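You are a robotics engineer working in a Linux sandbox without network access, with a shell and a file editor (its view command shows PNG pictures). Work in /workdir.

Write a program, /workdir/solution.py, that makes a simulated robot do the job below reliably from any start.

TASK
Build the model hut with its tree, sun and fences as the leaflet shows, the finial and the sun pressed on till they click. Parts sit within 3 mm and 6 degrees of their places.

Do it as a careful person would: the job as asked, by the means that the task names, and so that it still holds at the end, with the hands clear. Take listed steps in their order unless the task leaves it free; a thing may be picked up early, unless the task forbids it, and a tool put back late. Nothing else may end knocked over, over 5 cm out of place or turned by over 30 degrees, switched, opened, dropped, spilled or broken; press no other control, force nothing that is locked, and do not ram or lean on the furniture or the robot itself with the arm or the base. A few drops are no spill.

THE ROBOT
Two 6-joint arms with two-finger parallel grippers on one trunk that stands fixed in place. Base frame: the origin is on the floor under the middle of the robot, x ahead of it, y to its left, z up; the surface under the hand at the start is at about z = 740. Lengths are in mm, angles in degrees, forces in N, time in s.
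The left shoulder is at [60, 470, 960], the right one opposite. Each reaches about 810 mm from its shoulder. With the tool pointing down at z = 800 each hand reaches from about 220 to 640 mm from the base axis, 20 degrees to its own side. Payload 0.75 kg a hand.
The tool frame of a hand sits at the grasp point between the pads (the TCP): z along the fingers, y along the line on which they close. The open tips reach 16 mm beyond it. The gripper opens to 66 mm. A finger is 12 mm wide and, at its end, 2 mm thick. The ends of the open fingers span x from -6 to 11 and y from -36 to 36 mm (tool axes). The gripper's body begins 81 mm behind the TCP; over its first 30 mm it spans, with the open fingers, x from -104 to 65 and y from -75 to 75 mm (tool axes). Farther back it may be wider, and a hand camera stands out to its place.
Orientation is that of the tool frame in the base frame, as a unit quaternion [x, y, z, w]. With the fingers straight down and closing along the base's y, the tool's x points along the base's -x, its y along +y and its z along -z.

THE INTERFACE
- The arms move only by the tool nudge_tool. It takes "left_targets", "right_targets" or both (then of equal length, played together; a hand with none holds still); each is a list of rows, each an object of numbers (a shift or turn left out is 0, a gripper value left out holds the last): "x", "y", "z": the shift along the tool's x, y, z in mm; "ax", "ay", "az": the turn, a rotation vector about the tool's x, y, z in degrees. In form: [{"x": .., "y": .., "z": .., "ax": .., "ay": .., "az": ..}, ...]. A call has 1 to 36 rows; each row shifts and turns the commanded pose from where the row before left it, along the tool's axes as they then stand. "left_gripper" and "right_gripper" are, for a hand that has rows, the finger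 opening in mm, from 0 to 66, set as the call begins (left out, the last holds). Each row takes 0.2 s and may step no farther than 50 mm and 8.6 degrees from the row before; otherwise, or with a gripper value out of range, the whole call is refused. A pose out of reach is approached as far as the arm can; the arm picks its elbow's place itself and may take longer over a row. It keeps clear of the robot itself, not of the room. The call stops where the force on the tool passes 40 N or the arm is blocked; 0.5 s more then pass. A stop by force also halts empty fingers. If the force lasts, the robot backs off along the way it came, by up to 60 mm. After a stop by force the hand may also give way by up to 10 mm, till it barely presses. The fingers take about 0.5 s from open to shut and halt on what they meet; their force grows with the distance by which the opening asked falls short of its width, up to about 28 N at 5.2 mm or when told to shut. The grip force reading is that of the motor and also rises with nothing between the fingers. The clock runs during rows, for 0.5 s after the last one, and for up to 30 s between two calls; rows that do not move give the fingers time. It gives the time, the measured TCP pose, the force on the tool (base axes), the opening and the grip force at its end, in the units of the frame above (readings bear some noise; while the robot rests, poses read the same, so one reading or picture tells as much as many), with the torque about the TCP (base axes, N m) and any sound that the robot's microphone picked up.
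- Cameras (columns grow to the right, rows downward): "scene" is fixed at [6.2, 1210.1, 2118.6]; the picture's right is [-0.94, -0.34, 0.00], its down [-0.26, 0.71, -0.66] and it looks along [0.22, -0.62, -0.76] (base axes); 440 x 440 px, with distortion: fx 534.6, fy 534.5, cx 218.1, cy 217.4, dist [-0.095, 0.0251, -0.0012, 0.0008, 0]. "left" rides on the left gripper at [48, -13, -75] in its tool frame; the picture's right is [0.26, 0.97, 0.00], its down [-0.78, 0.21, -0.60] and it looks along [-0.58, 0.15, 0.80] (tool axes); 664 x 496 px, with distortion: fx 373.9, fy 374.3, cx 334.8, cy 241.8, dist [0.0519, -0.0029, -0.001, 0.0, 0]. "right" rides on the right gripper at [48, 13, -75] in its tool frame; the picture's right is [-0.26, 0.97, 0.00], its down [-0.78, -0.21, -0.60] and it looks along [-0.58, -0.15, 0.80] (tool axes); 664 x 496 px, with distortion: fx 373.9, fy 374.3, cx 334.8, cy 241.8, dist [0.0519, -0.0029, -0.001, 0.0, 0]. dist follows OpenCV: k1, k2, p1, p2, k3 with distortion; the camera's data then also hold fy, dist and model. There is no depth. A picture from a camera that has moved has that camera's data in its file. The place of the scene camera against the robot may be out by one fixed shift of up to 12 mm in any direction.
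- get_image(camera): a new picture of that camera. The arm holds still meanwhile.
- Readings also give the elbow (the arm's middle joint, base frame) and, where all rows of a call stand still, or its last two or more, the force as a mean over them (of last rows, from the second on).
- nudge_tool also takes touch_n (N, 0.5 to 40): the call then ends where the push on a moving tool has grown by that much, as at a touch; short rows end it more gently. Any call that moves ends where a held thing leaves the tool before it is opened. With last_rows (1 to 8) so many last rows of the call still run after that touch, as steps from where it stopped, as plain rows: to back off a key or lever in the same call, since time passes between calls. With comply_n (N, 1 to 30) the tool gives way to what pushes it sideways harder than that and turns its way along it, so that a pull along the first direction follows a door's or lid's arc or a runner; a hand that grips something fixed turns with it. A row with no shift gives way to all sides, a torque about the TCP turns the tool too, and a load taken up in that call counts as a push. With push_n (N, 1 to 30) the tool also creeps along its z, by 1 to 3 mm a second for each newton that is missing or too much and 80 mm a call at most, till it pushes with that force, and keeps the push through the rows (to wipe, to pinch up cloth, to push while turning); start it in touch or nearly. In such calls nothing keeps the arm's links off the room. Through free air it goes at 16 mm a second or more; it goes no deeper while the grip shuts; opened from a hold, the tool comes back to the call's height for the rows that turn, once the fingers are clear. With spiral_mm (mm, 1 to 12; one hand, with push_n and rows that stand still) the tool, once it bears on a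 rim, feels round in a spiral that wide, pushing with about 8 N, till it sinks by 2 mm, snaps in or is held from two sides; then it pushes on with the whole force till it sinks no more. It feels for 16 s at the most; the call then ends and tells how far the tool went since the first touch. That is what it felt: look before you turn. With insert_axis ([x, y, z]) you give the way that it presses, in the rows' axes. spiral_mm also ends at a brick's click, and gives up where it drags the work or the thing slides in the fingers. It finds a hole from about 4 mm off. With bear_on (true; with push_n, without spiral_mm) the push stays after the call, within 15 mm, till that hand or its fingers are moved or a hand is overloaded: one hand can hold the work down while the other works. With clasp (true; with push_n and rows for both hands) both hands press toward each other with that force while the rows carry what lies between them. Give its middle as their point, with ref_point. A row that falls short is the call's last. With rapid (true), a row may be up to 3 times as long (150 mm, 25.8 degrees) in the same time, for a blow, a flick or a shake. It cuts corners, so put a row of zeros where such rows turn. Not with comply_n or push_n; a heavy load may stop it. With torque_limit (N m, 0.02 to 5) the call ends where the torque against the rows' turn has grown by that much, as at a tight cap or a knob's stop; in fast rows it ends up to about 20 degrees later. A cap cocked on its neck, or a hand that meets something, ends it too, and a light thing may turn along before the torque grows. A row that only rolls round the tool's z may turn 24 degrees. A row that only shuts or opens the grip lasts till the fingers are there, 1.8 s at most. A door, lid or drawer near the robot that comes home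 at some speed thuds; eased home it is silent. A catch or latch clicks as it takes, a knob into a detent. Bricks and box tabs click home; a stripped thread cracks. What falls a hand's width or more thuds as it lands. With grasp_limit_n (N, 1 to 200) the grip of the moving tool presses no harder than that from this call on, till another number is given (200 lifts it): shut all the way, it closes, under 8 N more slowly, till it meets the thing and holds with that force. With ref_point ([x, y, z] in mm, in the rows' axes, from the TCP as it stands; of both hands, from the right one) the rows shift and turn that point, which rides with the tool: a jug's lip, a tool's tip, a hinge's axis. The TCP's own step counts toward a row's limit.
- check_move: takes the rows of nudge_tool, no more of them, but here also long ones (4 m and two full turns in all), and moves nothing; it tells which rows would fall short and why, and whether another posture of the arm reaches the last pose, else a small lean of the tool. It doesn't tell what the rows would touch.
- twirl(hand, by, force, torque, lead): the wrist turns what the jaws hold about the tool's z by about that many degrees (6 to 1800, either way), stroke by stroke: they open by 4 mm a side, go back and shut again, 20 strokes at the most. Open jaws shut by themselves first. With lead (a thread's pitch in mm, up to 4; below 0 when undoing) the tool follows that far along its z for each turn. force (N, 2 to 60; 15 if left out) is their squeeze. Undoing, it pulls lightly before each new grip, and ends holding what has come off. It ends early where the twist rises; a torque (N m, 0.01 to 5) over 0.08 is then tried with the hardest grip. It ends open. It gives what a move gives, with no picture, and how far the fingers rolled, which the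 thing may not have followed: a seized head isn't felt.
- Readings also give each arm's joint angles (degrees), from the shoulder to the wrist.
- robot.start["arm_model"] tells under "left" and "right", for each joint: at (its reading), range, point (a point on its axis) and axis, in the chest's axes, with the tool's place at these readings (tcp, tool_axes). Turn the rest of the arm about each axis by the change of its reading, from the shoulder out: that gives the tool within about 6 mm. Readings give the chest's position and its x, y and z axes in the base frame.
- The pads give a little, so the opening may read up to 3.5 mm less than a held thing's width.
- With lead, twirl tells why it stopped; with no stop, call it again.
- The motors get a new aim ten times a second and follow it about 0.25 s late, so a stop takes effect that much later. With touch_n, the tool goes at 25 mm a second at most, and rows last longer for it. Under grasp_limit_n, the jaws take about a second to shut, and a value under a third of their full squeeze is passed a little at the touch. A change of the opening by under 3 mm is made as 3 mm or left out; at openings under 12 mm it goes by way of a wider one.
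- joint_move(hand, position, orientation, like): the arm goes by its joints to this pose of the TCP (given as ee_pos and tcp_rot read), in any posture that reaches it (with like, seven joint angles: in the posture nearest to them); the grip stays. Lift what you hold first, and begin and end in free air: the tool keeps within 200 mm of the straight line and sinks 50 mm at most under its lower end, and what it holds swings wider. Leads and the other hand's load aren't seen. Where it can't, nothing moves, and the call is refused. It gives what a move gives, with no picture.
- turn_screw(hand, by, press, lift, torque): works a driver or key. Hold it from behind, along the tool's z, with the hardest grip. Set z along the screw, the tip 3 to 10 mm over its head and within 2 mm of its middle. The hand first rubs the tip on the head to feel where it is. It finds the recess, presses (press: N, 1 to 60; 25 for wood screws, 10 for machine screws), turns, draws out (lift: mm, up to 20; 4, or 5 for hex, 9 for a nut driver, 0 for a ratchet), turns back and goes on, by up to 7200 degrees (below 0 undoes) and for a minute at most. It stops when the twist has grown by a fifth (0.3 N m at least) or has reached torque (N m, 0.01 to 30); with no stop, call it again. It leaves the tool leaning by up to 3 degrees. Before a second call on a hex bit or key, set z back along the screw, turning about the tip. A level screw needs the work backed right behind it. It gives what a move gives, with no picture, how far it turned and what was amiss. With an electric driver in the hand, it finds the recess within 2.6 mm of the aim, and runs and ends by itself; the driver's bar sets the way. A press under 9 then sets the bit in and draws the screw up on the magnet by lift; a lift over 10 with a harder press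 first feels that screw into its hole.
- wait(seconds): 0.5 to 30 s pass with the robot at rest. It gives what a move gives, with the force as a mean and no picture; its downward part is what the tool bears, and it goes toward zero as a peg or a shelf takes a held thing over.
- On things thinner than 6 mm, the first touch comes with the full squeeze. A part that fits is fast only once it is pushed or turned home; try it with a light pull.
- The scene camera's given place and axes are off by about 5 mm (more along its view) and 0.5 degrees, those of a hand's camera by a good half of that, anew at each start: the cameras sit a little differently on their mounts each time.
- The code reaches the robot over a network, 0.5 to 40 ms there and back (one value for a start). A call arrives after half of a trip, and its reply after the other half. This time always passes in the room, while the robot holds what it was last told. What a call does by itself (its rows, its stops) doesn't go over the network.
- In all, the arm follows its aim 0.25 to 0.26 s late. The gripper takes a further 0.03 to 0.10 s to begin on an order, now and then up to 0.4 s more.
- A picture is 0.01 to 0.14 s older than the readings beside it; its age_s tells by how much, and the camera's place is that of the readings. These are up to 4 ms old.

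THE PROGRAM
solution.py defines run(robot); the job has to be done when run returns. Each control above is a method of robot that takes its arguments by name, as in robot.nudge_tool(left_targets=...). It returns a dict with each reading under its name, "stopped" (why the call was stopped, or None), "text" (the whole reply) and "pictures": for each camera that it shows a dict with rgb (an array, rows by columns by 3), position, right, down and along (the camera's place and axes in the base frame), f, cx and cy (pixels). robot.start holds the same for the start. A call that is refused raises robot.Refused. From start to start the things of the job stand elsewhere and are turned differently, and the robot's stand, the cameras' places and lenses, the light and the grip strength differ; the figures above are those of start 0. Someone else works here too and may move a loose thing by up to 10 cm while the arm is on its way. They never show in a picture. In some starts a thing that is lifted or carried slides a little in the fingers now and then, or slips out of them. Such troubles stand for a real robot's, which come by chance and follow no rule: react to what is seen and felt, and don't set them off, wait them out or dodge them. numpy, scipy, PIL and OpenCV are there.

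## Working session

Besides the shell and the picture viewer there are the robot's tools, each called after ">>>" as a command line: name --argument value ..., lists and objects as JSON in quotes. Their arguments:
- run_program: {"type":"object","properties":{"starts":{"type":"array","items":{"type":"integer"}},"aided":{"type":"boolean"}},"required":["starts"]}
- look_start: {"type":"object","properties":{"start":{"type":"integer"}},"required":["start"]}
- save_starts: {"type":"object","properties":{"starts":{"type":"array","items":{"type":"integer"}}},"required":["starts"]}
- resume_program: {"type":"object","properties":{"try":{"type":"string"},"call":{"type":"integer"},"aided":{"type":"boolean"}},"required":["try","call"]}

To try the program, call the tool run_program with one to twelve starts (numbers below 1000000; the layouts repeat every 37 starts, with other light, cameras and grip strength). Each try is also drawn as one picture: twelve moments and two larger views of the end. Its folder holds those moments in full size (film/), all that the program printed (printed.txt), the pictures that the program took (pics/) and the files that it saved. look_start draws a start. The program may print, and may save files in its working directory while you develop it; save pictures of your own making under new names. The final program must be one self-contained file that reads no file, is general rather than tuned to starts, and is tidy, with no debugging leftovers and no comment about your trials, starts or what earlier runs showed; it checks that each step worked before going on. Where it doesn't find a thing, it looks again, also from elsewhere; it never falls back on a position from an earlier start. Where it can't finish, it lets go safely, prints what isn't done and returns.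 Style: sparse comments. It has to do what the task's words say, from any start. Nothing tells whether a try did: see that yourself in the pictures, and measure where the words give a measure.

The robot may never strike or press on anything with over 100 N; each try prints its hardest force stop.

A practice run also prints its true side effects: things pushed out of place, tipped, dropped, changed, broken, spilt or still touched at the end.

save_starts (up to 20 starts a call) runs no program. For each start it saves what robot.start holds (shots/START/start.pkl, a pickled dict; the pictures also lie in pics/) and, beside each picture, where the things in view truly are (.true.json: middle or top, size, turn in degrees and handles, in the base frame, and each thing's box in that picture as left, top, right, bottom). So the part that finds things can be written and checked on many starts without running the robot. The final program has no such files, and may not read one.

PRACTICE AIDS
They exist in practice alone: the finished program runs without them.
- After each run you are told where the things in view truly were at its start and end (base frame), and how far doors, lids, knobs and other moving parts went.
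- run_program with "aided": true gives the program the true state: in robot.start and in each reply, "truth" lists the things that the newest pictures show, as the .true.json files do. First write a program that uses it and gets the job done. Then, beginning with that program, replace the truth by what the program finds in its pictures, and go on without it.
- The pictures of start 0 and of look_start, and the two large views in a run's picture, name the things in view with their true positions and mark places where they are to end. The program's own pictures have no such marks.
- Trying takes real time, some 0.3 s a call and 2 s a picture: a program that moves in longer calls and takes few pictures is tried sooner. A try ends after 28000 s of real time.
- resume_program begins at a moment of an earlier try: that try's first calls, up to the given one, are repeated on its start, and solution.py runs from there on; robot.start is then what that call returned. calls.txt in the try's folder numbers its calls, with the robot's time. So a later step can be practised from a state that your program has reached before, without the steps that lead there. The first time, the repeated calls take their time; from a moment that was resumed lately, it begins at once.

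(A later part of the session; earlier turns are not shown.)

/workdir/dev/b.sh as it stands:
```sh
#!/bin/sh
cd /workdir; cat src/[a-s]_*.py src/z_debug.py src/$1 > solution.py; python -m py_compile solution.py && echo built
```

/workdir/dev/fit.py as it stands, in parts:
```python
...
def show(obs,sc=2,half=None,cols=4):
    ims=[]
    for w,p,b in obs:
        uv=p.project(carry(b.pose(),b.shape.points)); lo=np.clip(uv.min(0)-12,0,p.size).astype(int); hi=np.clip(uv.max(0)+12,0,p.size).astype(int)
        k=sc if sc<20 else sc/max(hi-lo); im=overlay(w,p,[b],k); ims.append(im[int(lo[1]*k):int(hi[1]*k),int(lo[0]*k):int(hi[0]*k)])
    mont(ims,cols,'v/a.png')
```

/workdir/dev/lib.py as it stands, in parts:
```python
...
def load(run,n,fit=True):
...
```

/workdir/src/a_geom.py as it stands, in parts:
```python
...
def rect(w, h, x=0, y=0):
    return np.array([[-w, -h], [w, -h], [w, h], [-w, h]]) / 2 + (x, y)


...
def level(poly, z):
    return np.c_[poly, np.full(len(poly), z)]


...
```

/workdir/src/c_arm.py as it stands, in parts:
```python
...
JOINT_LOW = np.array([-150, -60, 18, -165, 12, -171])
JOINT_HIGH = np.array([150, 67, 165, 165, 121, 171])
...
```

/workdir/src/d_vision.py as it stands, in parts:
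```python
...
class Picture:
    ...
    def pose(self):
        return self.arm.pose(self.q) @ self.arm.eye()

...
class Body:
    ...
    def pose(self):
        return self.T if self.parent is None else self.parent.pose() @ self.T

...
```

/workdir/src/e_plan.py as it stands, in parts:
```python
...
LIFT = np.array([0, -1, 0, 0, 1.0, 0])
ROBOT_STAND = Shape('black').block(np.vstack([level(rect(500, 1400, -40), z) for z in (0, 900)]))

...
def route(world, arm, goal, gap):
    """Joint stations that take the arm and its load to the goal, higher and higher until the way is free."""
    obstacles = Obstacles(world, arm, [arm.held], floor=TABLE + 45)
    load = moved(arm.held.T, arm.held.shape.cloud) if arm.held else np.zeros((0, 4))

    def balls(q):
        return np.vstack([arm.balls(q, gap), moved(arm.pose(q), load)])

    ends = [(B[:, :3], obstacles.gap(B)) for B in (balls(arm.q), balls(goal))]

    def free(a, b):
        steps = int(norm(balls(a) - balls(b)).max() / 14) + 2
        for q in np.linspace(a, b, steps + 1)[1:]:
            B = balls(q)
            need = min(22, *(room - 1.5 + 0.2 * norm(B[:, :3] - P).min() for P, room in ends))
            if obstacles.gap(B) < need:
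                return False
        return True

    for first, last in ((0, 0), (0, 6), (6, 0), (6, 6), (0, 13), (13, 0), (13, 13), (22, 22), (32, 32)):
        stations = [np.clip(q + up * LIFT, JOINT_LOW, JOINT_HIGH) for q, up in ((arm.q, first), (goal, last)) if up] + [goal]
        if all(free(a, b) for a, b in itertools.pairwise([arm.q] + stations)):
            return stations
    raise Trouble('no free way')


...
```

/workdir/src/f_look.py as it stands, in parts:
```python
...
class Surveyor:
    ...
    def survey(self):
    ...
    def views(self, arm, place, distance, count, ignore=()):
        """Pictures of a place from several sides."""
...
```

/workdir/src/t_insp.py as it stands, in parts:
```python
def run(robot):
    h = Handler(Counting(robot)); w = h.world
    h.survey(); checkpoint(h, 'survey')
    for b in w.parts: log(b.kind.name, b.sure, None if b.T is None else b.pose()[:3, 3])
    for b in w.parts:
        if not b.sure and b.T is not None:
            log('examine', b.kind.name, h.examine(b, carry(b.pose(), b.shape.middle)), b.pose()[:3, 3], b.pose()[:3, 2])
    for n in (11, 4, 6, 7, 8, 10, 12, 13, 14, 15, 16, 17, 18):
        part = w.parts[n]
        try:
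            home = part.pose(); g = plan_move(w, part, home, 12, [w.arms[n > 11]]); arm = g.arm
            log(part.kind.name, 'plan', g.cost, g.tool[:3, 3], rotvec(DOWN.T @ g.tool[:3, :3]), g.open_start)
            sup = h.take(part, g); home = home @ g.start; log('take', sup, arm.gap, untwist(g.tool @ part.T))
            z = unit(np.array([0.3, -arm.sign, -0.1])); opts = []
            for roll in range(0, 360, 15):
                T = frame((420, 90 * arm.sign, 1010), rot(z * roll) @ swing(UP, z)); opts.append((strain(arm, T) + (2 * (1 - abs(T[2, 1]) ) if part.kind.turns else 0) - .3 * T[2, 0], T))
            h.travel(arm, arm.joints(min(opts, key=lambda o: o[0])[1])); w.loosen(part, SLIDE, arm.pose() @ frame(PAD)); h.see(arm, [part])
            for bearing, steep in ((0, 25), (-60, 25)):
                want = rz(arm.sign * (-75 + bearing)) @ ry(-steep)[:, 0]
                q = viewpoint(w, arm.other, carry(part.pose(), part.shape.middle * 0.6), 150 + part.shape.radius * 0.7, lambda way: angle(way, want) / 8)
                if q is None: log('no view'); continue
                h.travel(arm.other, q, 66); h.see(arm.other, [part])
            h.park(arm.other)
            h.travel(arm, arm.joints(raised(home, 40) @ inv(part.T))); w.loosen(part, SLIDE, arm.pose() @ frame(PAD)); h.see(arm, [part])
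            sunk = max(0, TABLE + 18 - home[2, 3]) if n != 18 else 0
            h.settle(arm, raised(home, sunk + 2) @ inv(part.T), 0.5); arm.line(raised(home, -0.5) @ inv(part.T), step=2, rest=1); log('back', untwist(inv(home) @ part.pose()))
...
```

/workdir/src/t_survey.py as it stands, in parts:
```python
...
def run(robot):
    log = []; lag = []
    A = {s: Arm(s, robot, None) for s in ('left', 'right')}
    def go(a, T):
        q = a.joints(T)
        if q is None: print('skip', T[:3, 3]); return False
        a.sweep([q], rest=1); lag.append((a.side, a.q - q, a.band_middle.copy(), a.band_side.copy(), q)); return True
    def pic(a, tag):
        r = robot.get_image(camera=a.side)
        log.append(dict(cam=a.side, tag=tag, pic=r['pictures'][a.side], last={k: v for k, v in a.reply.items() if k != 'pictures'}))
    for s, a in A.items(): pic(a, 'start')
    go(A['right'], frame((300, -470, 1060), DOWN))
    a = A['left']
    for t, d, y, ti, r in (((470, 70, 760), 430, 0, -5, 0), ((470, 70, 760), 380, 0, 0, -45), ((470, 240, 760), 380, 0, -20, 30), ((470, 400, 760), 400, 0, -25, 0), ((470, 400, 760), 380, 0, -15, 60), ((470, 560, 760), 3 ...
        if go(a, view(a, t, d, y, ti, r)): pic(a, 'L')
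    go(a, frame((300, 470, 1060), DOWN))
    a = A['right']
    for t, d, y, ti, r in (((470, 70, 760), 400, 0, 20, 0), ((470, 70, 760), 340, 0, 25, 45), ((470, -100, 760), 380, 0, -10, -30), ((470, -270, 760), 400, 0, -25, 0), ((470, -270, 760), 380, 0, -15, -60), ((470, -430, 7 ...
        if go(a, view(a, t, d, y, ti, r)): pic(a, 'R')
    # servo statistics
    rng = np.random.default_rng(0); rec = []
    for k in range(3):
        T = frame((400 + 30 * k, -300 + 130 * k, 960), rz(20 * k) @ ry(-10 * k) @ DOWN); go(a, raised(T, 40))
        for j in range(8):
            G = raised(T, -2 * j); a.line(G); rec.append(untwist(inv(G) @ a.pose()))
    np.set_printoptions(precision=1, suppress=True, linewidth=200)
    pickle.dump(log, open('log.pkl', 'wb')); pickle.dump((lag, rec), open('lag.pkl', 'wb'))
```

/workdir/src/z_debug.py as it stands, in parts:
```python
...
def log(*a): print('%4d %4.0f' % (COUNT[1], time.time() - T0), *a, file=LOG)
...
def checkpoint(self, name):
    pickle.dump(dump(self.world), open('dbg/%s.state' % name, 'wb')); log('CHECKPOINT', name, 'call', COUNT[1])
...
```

```bash
cd /workdir && python - <<'E'
p='src/e_plan.py'; s=open(p).read()
s=s.replace("level(rect(500, 1400, -40), z) for z in (0, 900)","level(rect(500, 1400, -50), z) for z in (0, 840)")
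s=s.replace("""    for first, last in ((0, 0), (0, 6), (6, 0), (6, 6), (0, 13), (13, 0), (13, 13), (22, 22), (32, 32)):
        stations = [np.clip(q + up * LIFT, JOINT_LOW, JOINT_HIGH) for q, up in ((arm.q, first), (goal, last)) if up] + [goal]
""","""    rng = np.random.default_rng(0)
    lifts = [(0, 0), (0, 6), (6, 0), (6, 6), (0, 13), (13, 0), (13, 13), (22, 22), (32, 32)]
    for k, (first, last) in enumerate(lifts + list(rng.choice((0, 4, 8, 14), (40, 2)))):
        detour = [(arm.q + goal) / 2 + 16 * LIFT + rng.normal(0, (12, 10, 20, 25, 15, 25))] * (k >= len(lifts))
        stations = [arm.q + first * LIFT] * bool(first) + detour + [goal + last * LIFT] * bool(last)
        stations = [np.clip(q, JOINT_LOW, JOINT_HIGH) for q in stations] + [goal]
""")
open(p,'w').write(s)
p='src/t_insp.py'; s=open(p).read()
s=s.replace("""    h.survey(); checkpoint(h, 'survey')
    for b in w.parts: log(b.kind.name, b.sure, None if b.T is None else b.pose()[:3, 3])
""","""    h.survey(); checkpoint(h, 'survey')
    w.parts[18].T = None
""").replace("(11, 4, 6, 7, 8, 10, 12, 13, 14, 15, 16, 17, 18)","(13, 14, 15, 16, 17, 8)").replace("((0, 25), (-60, 25))","((0, 25), (-65, 25))")
s=s.replace("    for n in (13","    h.views(w.arms[1], np.array([398, -396, 770.]), 130, 2); h.views(w.arms[1], np.array([596, -344, 750.]), 140, 3); h.views(w.arms[0], np.array([390, 262, 770.]), 140, 3)\n    for n in (13")
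s=s.replace("if not b.sure and b.T is not None:","if False:")
open(p,'w').write(s)
E
dev/b.sh t_insp.py
```

```text
built
```

>>> run_program --starts '[8]'

```text
start 8: the program ran to its end; ended at 292 s after 156 calls; force stops 0; side effects: none; picture: runs/011_start8/film.png
truly, at the start (base frame, mm): model lawn middle [430.0, -12.0, 753.0], turned 80.0 degrees; grooved corner post middle [302.0, 379.0, 789.0], turned -90.0 degrees; grooved corner post middle [302.0, 323.0, 789.0], turned -90.0 degrees; grooved corner post middle [302.0, 267.0, 789.0], turned -90.0 degrees; grooved corner post middle [302.0, 211.0, 789.0], turned -90.0 degrees; door wall middle [440.0, 350.0, 783.0], turned -90.0 degrees; window wall middle [440.0, 240.0, 783.0], turned -90.0 degrees; plain wall middle [515.0, 350.0, 783.0], turned -90.0 degrees; plain wall middle [515.0, 240.0, 783.0], turned -90.0 degrees; picket fence middle [368.0, 350.0, 770.0], turned -90.0 degrees; picket fence middle [368.0, 240.0, 770.0], turned -90.0 degrees; large roof tier middle [484.0, -299.0, 772.0], turned -90.0 degrees; medium roof tier middle [330.0, -291.0, 776.0], turned -90.0 degrees; small roof tier middle [312.0, -419.0, 775.0], turned -90.0 degrees; tree trunk middle [402.0, -445.0, 801.0], turned -90.0 degrees; small tree crown middle [600.0, -341.0, 753.0], turned -178.0 degrees
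truly, at the end (base frame, mm): model lawn middle [430.0, -12.0, 753.0], turned 80.0 degrees; grooved corner post middle [302.0, 379.0, 789.0], turned -90.0 degrees; grooved corner post middle [302.0, 323.0, 789.0], turned -90.0 degrees; grooved corner post middle [302.0, 267.0, 789.0], turned -90.0 degrees; grooved corner post middle [302.0, 211.0, 789.0], turned -90.0 degrees; door wall middle [440.0, 350.0, 783.0], turned -90.0 degrees; window wall middle [440.0, 240.0, 783.0], turned -90.0 degrees; plain wall middle [515.0, 350.0, 783.0], turned -90.0 degrees; plain wall middle [515.0, 240.0, 783.0], turned -90.0 degrees; picket fence middle [368.0, 350.0, 770.0], turned -90.0 degrees; picket fence middle [368.0, 240.0, 770.0], turned -90.0 degrees; large roof tier middle [484.0, -299.0, 772.0], turned -90.0 degrees; medium roof tier middle [333.0, -289.0, 776.0], turned -90.0 degrees; small roof tier middle [313.0, -418.0, 775.0], turned -90.0 degrees; tree trunk middle [402.0, -444.0, 801.0], turned -90.0 degrees; large tree crown middle [460.0, -433.0, 769.0], turned -90.0 degrees
```

```bash
cd /workdir && cat runs/011_start8/log.txt | cut -c1-120 | sed 's/lawn:[0-9.]* //; s/tray:[0-9.]* //g' | cut -c 11-
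```

```text
CHECKPOINT survey call 24
medium roof plan 1.6242295934975282 [ 2.5  0.  42. ] [0. 0. 0.] 39
pic 12 right medium roof:0.78
pic 13 right medium roof:0.78
take 0.7795599869946895 23.0 [-2.36  0.4  -1.96 -0.07  0.62  0.21]
pic 14 right medium roof:0.76
pic 15 left medium roof:0.89
pic 16 left medium roof:0.82
pic 17 right medium roof:0.80
back [ 3.38 -0.48  0.71 -0.01 -0.58 -0.13]
pic 18 right medium roof:0.80
small roof plan 1.8462314348308397 [ 2.5  0.  40. ] [0. 0. 0.] 28
pic 19 right small roof:0.94
pic 20 right small roof:0.95
take 0.9542678151918559 11.9 [-0.02  0.25  0.31 -0.18 -0.03 -0.27]
pic 21 right small roof:0.86
pic 22 left small roof:0.93
pic 23 left small roof:0.76
pic 24 right small roof:0.94
back [ 0.84  0.44  0.04  0.05 -0.19 -0.01]
pic 25 right small roof:0.88
finial plan 1.9019320425600263 [ 2.5  0.  20. ] [0. 0. 0.] 40
pic 26 right finial:0.68
pic 27 right finial:0.43
take 0.42993065634575073 22.7 [-0.64 -0.05 -0.08 -0.24 -0.02 -0.19]
pic 28 right finial:0.65
pic 29 left finial:0.80
pic 30 left finial:0.73
pic 31 right finial:0.36
back [-0.83 -0.99 -0.21 -0.39  0.19 -0.02]
pic 32 right finial:0.56
trunk plan 1.285044682096405 [ 2.5  0.  62. ] [0. 0. 0.] 34
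pic 33 right trunk:0.86
pic 34 right trunk:0.94
take 0.9394940747493163 16.7 [-1.4  -0.2  -0.3  -0.41  0.34 -0.19]
pic 35 right trunk:0.98
pic 36 left trunk:0.70
pic 37 left trunk:0.94
pic 38 right trunk:0.90
back [-0.15  0.56 -0.21  0.05  0.08 -0.02]
pic 39 right trunk:0.93
large crown plan 1.8224864305287307 [ 2.5  0.  20. ] [0. 0. 0.] 66
pic 40 right large crown:0.45
TROUBLE large crown the large crown is not where it was
fence plan 1.3750272529642018 [11.  0. 34.] [0. 0. 0.] 22
pic 41 left fence:0.85
pic 42 left fence:0.88
take 0.8834637843210337 4.9 [ 2.17 -0.45 -0.38 -0.   -3.21 -0.86]
pic 43 left fence:0.59
pic 44 right fence:0.49
pic 45 right fence:0.76
pic 46 left fence:0.76
back [ 0.09  0.59  1.3   0.27 -0.13  0.04]
pic 47 left fence:0.86
```

```bash
cd /workdir && cat > dev/q6.py <<'E'
from fit import *
R='011_start8'; o=[]
for n,k in ((15,13),(16,13),(22,14),(23,14),(13,13),(26,15),(27,15),(29,15),(30,15),(34,16),(37,16),(40,17),(39,17),(44,8),(42,8)):
    w,p=load(R,n); o.append((w,p,w.parts[k]))
show(o,380,cols=5)
E
python dev/q6.py
```

```text
(no output)
```

```bash
cd /workdir && ls -la src dev && wc -l src/* && cat src/a_geom.py src/b_parts.py
```

```text
dev:
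total 184
drwxr-xr-x  2 agent agent 4096 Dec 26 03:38 .
drwxr-xr-x 10 agent agent 4096 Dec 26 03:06 ..
-rwxr-xr-x  1 agent agent  126 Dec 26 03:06 b.sh
-rw-r--r--  1 agent agent 4315 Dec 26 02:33 ba.py
-rw-r--r--  1 agent agent 4418 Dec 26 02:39 base0.py
-rw-r--r--  1 agent agent 1110 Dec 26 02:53 col.py
-rw-r--r--  1 agent agent 7309 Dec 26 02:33 core0.py
-rw-r--r--  1 agent agent  506 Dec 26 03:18 f1.py
-rw-r--r--  1 agent agent  642 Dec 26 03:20 f2.py
-rw-r--r--  1 agent agent 1214 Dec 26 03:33 f3.py
-rw-r--r--  1 agent agent 3954 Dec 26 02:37 fing.pkl
-rw-r--r--  1 agent agent 1603 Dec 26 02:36 fing.py
-rw-r--r--  1 agent agent 3048 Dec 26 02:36 fing2.py
-rw-r--r--  1 agent agent 2045 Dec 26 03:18 fit.py
-rw-r--r--  1 agent agent  343 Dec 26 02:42 fric.py
-rw-r--r--  1 agent agent  453 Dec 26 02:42 fric2.py
-rw-r--r--  1 agent agent 1126 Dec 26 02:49 fric3.py
-rw-r--r--  1 agent agent 4533 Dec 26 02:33 geo1.pkl
-rw-r--r--  1 agent agent 2947 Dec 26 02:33 geo1.py
-rw-r--r--  1 agent agent 2730 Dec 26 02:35 geo2.py
-rw-r--r--  1 agent agent 2876 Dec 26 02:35 geo2c.pkl
-rw-r--r--  1 agent agent 4659 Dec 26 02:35 geo3.pkl
-rw-r--r--  1 agent agent 1315 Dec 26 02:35 geo3.py
-rw-r--r--  1 agent agent 1465 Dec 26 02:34 kin1.py
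-rw-r--r--  1 agent agent 1943 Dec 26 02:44 lay.py
-rw-r--r--  1 agent agent 1532 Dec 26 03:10 lib.py
-rw-r--r--  1 agent agent  923 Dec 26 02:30 mont.py
-rw-r--r--  1 agent agent  325 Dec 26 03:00 q.py
-rw-r--r--  1 agent agent  686 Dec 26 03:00 q2.py
-rw-r--r--  1 agent agent  726 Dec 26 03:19 q3.py
-rw-r--r--  1 agent agent  723 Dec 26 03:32 q4.py
-rw-r--r--  1 agent agent  680 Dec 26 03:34 q5.py
-rw-r--r--  1 agent agent  236 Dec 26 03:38 q6.py
-rw-r--r--  1 agent agent 1269 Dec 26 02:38 reach.py
-rw-r--r--  1 agent agent 2035 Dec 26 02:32 rect.py
-rw-r--r--  1 agent agent  446 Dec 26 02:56 t1.py
-rw-r--r--  1 agent agent  569 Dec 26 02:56 t1b.py
-rw-r--r--  1 agent agent 1373 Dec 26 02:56 t2.py
-rw-r--r--  1 agent agent  811 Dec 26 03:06 t3.py
-rw-r--r--  1 agent agent  678 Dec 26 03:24 t4.py
-rw-r--r--  1 agent agent  687 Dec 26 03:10 v.py

src:
total 112
drwxr-xr-x  2 agent agent  4096 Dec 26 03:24 .
drwxr-xr-x 10 agent agent  4096 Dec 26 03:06 ..
-rw-r--r--  1 agent agent  7301 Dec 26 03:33 a_geom.py
-rw-r--r--  1 agent agent  6045 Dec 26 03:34 b_parts.py
-rw-r--r--  1 agent agent 10637 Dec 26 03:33 c_arm.py
-rw-r--r--  1 agent agent 23185 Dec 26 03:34 d_vision.py
-rw-r--r--  1 agent agent  7868 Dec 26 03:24 d_weigh.py
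-rw-r--r--  1 agent agent  8607 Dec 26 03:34 e_plan.py
-rw-r--r--  1 agent agent  5012 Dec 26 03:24 f_look.py
-rw-r--r--  1 agent agent  2201 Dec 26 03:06 g_hand.py
-rw-r--r--  1 agent agent  3125 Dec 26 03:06 t_ins.py
-rw-r--r--  1 agent agent  2396 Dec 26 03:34 t_insp.py
-rw-r--r--  1 agent agent  1098 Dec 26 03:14 t_micro.py
-rw-r--r--  1 agent agent  2049 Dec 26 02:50 t_survey.py
-rw-r--r--  1 agent agent  2786 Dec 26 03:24 z_debug.py
  234 src/a_geom.py
  106 src/b_parts.py
  237 src/c_arm.py
  414 src/d_vision.py
  140 src/d_weigh.py
  183 src/e_plan.py
  109 src/f_look.py
   55 src/g_hand.py
   41 src/t_ins.py
   32 src/t_insp.py
   17 src/t_micro.py
   33 src/t_survey.py
   44 src/z_debug.py
 1645 total
"""Builds the model hut. Lengths in mm, angles in degrees, poses as 4 x 4 matrices."""
import itertools
import math

import cv2
import numpy as np
from scipy.spatial import ConvexHull, cKDTree

DEG = math.pi / 180
EYE = np.eye(4)
UP = np.array([0.0, 0.0, 1.0])
DOWN = np.diag([-1.0, 1.0, -1.0])
TABLE = 740.0


class Trouble(Exception):
    pass


# ---------------------------------------------------------------- geometry

def rot(v):
    return cv2.Rodrigues(np.asarray(v, float) * DEG)[0]


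def rotvec(R):
    return cv2.Rodrigues(np.ascontiguousarray(R))[0].ravel() / DEG


def rx(a):
    return rot((a, 0, 0))


def ry(a):
    return rot((0, a, 0))


def rz(a):
    return rot((0, 0, a))


def frame(p=(0, 0, 0), R=None):
    T = EYE.copy()
    T[:3, 3] = p
    if R is not None:
        T[:3, :3] = R
    return T


def turn(R):
    return frame(R=R)


def inv(T):
    return frame(-T[:3, :3].T @ T[:3, 3], T[:3, :3].T)


def twist(v):
    return frame(v[:3], rot(v[3:]))


def untwist(T):
    return np.r_[T[:3, 3], rotvec(T[:3, :3])]


def carry(T, P):
    return np.asarray(P, float) @ T[:3, :3].T + T[:3, 3]


def raised(T, dz):
    return frame((0, 0, dz)) @ T


def blend(A, B, w):
    return A @ twist(w * untwist(inv(A) @ B))


def adjoint(T):
    x, y, z = T[:3, 3] * DEG
    A = np.zeros((6, 6))
    A[:3, :3] = A[3:, 3:] = T[:3, :3]
    A[:3, 3:] = np.array([[0, -z, y], [z, 0, -x], [-y, x, 0]]) @ T[:3, :3]
    return A


def norm(v):
    return np.linalg.norm(v, axis=-1)


def unit(v):
    return v / (np.linalg.norm(v, axis=-1, keepdims=True) + 1e-12)


def angle(a, b):
    return math.acos(np.clip(unit(a) @ unit(b), -1, 1)) / DEG


def heading(v):
    return math.atan2(v[1], v[0]) / DEG


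def wrap(a):
    return (a + 180) % 360 - 180


def swing(a, b):
    """The shortest rotation that takes direction a to direction b."""
    axis = np.cross(a, b)
    if norm(axis) < 1e-6:
        axis = np.cross(a, (0.6, 0.8, 0.01))
    return rot(unit(axis) * angle(a, b))


def rect(w, h, x=0, y=0):
    return np.array([[-w, -h], [w, -h], [w, h], [-w, h]]) / 2 + (x, y)


def span(x0, x1, y0, y1):
    return rect(x1 - x0, y1 - y0, (x0 + x1) / 2, (y0 + y1) / 2)


def circle(r, x=0, y=0, n=40):
    a = np.arange(n) * 2 * np.pi / n
    return np.c_[np.cos(a), np.sin(a)] * r + (x, y)


def level(poly, z):
    return np.c_[poly, np.full(len(poly), z)]


SMOOTH, CREASE, RIM = 0, 1, 2


class Shape:
    """Edges to look for in pictures, and convex blocks that hide and obstruct."""

    def __init__(self, colour, bevel=0.0):
        self.colour, self.bevel = colour, bevel
        self.edges = np.zeros((0, 14))
        self.blocks, self.corners = [], []
        self.cloud = np.zeros((0, 4))

    def add(self, A, B, N1, N2, kind, painted=True, T=EYE):
        n = len(A)
        N1, N2 = (np.broadcast_to(N, (n, 3)) @ T[:3, :3].T for N in (N1, N2))
        A, B = carry(T, A), carry(T, B)
        cuts = np.ceil(norm(B - A) / 40).astype(int)
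        i = np.repeat(np.arange(n), cuts)
        k = np.arange(len(i)) - np.repeat(np.cumsum(cuts) - cuts, cuts)
        step = (B - A)[i] / cuts[i, None]
        start = A[i] + k[:, None] * step
        rows = np.c_[start, start + step, N1[i], N2[i], np.broadcast_to(kind, n)[i], np.full(len(i), painted)]
        self.edges = np.vstack([self.edges, rows])
        return self

    def block(self, P):
        planes = np.unique(ConvexHull(P).equations.round(4), axis=0)
        middle = (P.min(0) + P.max(0)) / 2
        self.blocks.append((planes, middle, norm(P - middle).max()))
        self.corners.append(np.unique(P.round(2), axis=0))
        self.points = np.vstack(self.corners)
        self.middle = (self.points.min(0) + self.points.max(0)) / 2
        self.radius = norm(self.points - self.middle).max()
        grid = np.stack(np.meshgrid(*[np.linspace(a, b, int((b - a) / 14) + 2) for a, b in zip(P.min(0), P.max(0))]), -1).reshape(-1, 3)
        inside = (grid @ planes[:, :3].T + planes[:, 3]).max(1) < 0.1
        self.cloud = np.vstack([self.cloud, level(np.vstack([self.corners[-1], grid[inside]]), 0)])
        return self

    def outline(self, poly, z, up=1, hole=False, painted=True, T=EYE):
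        A = level(poly, z)
        B = np.roll(A, -1, 0)
        side = unit(np.cross(B - A, -UP if hole else UP))
        return self.add(A, B, up * UP, side, RIM if hole else CREASE, painted, T)

    def prism(self, poly, z0, z1, bottom=True, top=True, solid=True, T=EYE):
        if top:
            self.outline(poly, z1, T=T)
        if bottom:
            self.outline(poly, z0, -1, T=T)
        A, B = level(poly, z1), level(poly, z0)
        side = unit(np.cross(np.roll(A, -1, 0) - A, UP))
        before = np.roll(side, 1, 0)
        convex = np.cross(before, side)[:, 2] > 0
        self.add(A[convex], B[convex], before[convex], side[convex], CREASE, T=T)
        return self.block(carry(T, np.r_[A, B])) if solid else self

    def plate(self, outlines, pieces, thickness=6):
        """An upright plate; openings run clockwise, and the convex pieces make up its bulk."""
        upright = turn(rx(90))
        for poly in outlines:
            self.prism(np.array(poly, float), -thickness / 2, thickness / 2, solid=False, T=upright)
        for poly in pieces:
            self.block(carry(upright, np.r_[level(poly, -thickness / 2), level(poly, thickness / 2)]))
        return self

    def lathe(self, profile, sharp=(), painted=True):
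        profile = np.array(profile, float)
        n = 96 if profile[:, 0].max() > 40 else 48
        ring = circle(1, n=n)
        between = unit(ring + np.roll(ring, -1, 0))
        V = np.array([level(ring * r, z) for r, z in profile])
        slope = unit(np.diff(profile, axis=0))
        N = np.array([level(between * dz, -dr) for dr, dz in slope])
        for k in range(len(slope)):
            if abs(slope[k, 1]) > 1e-6:
                self.add(V[k], V[k + 1], N[k], np.roll(N[k], 1, 0), SMOOTH, painted)
            if k:
                self.add(V[k], np.roll(V[k], -1, 0), N[k], N[k - 1], CREASE if k in sharp else SMOOTH, painted)
        return self.block(V[:, ::n // 24].reshape(-1, 3))

    def hides(self, eye, P):
        out = np.zeros(len(P), bool)
        length = norm(P - eye)
        D = (P - eye) / length[:, None]
        for planes, middle, radius in self.blocks:
            t = D @ (middle - eye)
            i = np.flatnonzero(((middle - eye) @ (middle - eye) - t * t < radius ** 2) & (t - radius < length))
            if len(i):
                rate = D[i] @ planes[:, :3].T
                t = -(planes[:, :3] @ eye + planes[:, 3] + 0.3) / np.where(np.abs(rate) < 1e-9, 1e-9, rate)
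                enter, leave = np.where(rate < 0, t, -1e9).max(1), np.where(rate >= 0, t, 1e9).min(1)
                out[i] |= (enter < leave) & (enter < length[i] - 1) & (leave > 0)
        return out

    def distance(self, balls, within=40):
        """Least gap between the shape and balls given as rows of x, y, z, radius."""
        least = within
        for planes, middle, radius in self.blocks:
            near = balls[norm(balls[:, :3] - middle) - balls[:, 3] < radius + least]
            if len(near):
                least = min(least, ((near[:, :3] @ planes[:, :3].T + planes[:, 3]).max(1) - near[:, 3]).min())
        return least


# ---------------------------------------------------------------- the kit

HUT = np.array([-22.0, 18.0])
POLE_AT, TREE_AT = (-128, 72), (108, 40)


def cap(r, z0, z1, n=6):
    centre = (z1 ** 2 - r ** 2 - z0 ** 2) / (2 * (z1 - z0))
    radius = math.hypot(r, z0 - centre)
    a = np.linspace(math.asin((z0 - centre) / radius), np.pi / 2, n)
    return list(np.c_[radius * np.cos(a), centre + radius * np.sin(a)])


def peg(r, z0, z1, bevel=1.0):
    return [(r, z0), (r, z1 - bevel), (r - bevel, z1), (0, z1)]


def lawn_shape():
    shape = Shape('lawn').prism(rect(300, 200), -26, 0, bottom=False)
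    for a in (-1, 1):
        for b in (-1, 1):
            shape.outline(rect(20.8, 20.8, *(HUT + (42 * a, 42 * b))), 0, hole=True)
        shape.outline(rect(62.8, 6.8, HUT[0] + 56 * a, -80), 0, hole=True)
    shape.outline(circle(6.4, *POLE_AT), 0, hole=True).outline(circle(9.4, *TREE_AT), 0, hole=True)
    path = np.array([(21.3, -98.2), (12.7, -60.3), (10.3, -27.9)])
    return shape.outline(np.r_[path, path[::-1] * (-1, 1)] + (HUT[0], 0), 0.2)


def post_shape():
    h, g, d = 10, 3.6, 4.9
    outline = [(-h, -h), (-g, -h), (-g, -d), (g, -d), (g, -h), (h, -h), (h, -g), (d, -g), (d, g), (h, g), (h, h), (-h, h)]
    return Shape('brown', 0.4).prism(np.array(outline), 12, 82, bottom=False).prism(rect(2 * h, 2 * h), 0, 12, top=False)


def wall_shape(half=0, sill=0, lintel=0, w=36.4, h=69.3, t=6, bevel=1.0):
    outlines, pieces = [span(-w, w, 0, h)], [span(-w, w, lintel, h)]
    if half:
        pieces += [span(-w, -half, 0, h), span(half, w, 0, h)]
        opening = span(-half, half, sill, lintel)[[0, 3, 2, 1]]
        if sill:
            outlines.append(opening)
            pieces.append(span(-w, w, 0, sill))
        else:
            outlines = [np.r_[opening, outlines[0][[1, 2, 3, 0]]]]
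    return Shape('yellow', bevel).plate(outlines, pieces, t)


def fence_shape():
    pickets = [np.array([(5.5, 14), (5.5, 39.5), (0, 45), (-5.5, 39.5), (-5.5, 14)]) + (x, 0) for x in (25.5, 8.5, -8.5, -25.5)]
    outline = np.vstack([[(-31, 0), (31, 0)], np.vstack(pickets)[1:-1]])
    return Shape('white', 0.3).plate([outline], pickets + [span(-31, 31, 0, 14), span(-31, 31, 29, 34)])


def turned(colour, profile, sharp=()):
    return Shape(colour).lathe(profile, sharp)


class Kind:
    """turns: how many ways round it looks the same (0 for all); holds: height, direction and width of each grip;
    depth: how far it travels into its seat; seen: the support that a picture must give it."""

    def __init__(self, name, shape, turns, holds=(), depth=0, seen=0.55, hollow=False):
        self.name, self.shape, self.turns, self.holds, self.depth, self.seen = name, shape, turns, holds, depth, seen
        self.hollow = hollow
        self.spins = [turn(rz(a)) for a in range(0, 360, 360 // turns if turns else 15)]


LEAFLET = Shape('white').block(np.vstack([level(rect(200, 440, 98), 0), level(rect(50, 440, 173), 262)]))
WALL_HOLDS = [(52, 0, 6), (60, 0, 6)]
LAWN = Kind('lawn', lawn_shape(), 1, seen=0.72)
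TRAY = Kind('tray', Shape('wood').prism(rect(300, 250), -18, 0, bottom=False), 2)
POST = Kind('post', post_shape(), 1, [(z, a, 20) for z in (50, 62, 72) for a in (0, 90, 180, 270)], 12)
PLAIN_WALL = Kind('plain wall', wall_shape(), 2, WALL_HOLDS, 72)
DOOR_WALL = Kind('door wall', wall_shape(12, 0, 41.5), 2, WALL_HOLDS[1:], 72)
WINDOW_WALL = Kind('window wall', wall_shape(13.2, 20.6, 48.2), 2, WALL_HOLDS[1:], 72)
FENCE = Kind('fence', fence_shape(), 2, [(27, 0, 6, x) for x in (-8.5, 8.5)], 10)
LARGE_ROOF = Kind('large roof', turned('red', [(0, 0), (76, 0), (71.4, 20.5), (0, 20.5)], (1, 2)).lathe(peg(18.4, 20.5, 36.5), (2,))
                  .lathe([(0, -7.5), (38.5, -7.5), (38.5, 0)], (1,)),
                  0, [(34.5, 0, 37)], 8)
MEDIUM_ROOF = Kind('medium roof', turned('red', [(0, 0), (70.6, 0), (52.1, 22.5), (0, 22.5)], (1, 2)).lathe(peg(11.5, 22.5, 37), (2,)),
                   0, [(35, 0, 23)], 15)
SMALL_ROOF = Kind('small roof', turned('red', [(0, 0)] + cap(51.6, 0, 21), (1,)).lathe(peg(6.1, 20, 35), (2,)), 0, [(33, 0, 12)], 15)
FINIAL = Kind('finial', turned('cream', [(0, 0), (11, 0), (12.2, 6), (12.2, 12), (11, 17), (8, 22), (3, 25.5), (0, 26)]),
              0, [(13, 0, 24)], 14, hollow=True)
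POLE = Kind('pole', turned('blue', [(0, 0), (6, 0), (6, 138), (0, 138)], (2,)).lathe(peg(3.5, 138, 150), painted=False),
            0, [(95, 0, 12), (120, 0, 12)], 12)
TRUNK = Kind('trunk', turned('brown', [(0, 0), (9, 0), (9, 74), (0, 74)], (2,)).lathe(peg(5, 74, 111), painted=False),
             0, [(55, 0, 18), (65, 0, 18)], 12)
LARGE_CROWN = Kind('large crown', turned('leaf', [(0, 0), (24, 0), (27, 3), (28, 8), (27.5, 13), (24, 18), (16, 22), (0, 22)])
                   .outline(circle(5.4), 22, hole=True).outline(circle(5.4), 0, -1, hole=True), 0, [(13, 0, 56)], 37)
SMALL_CROWN = Kind('small crown', turned('leaf', [(0, 0), (17, 0), (20, 3), (21, 8), (19.5, 14), (15, 20), (7, 25.5), (0, 27)])
                   .outline(circle(5.4), 0, -1, hole=True), 0, [(13, 0, 42)], 15, hollow=True)
SUN = Kind('sun', turned('orange', [(0, 0)] + cap(11, 0, 32.2, 12), (1,)).outline(circle(3.9), 0, -1, hole=True), 0, [(14.2, 0, 36)], 12, hollow=True)

# Where the kit's trays keep each part: kind, tray, place on the tray, yaw.
PACKING = ([(POST, 'left', (-108, y, -10), 0) for y in (-84, -28, 28, 84)]
           + [(PLAIN_WALL, 'left', (105, y, -10), 90) for y in (-55, 55)]
           + [(DOOR_WALL, 'left', (30, 55, -10), 90), (WINDOW_WALL, 'left', (30, -55, -10), 90)]
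           + [(FENCE, 'left', (-42, y, -10), 90) for y in (-55, 55)]
           + [(POLE, 'left', (67.5, 0, -12), 0), (SUN, 'left', (-4, 0, 0), 0),
              (LARGE_ROOF, 'right', (74.6, 46.6, 0), 0), (MEDIUM_ROOF, 'right', (-79.9, 54.6, 0), 0),
              (SMALL_ROOF, 'right', (-97.4, -73.4, 0), 0), (FINIAL, 'right', (-7.6, -51.7, 0), 0),
              (TRUNK, 'right', (-7.6, -99.9, -12), 0), (LARGE_CROWN, 'right', (50.5, -87.9, 0), 0),
              (SMALL_CROWN, 'right', (110, -88, 0), 0)])
```

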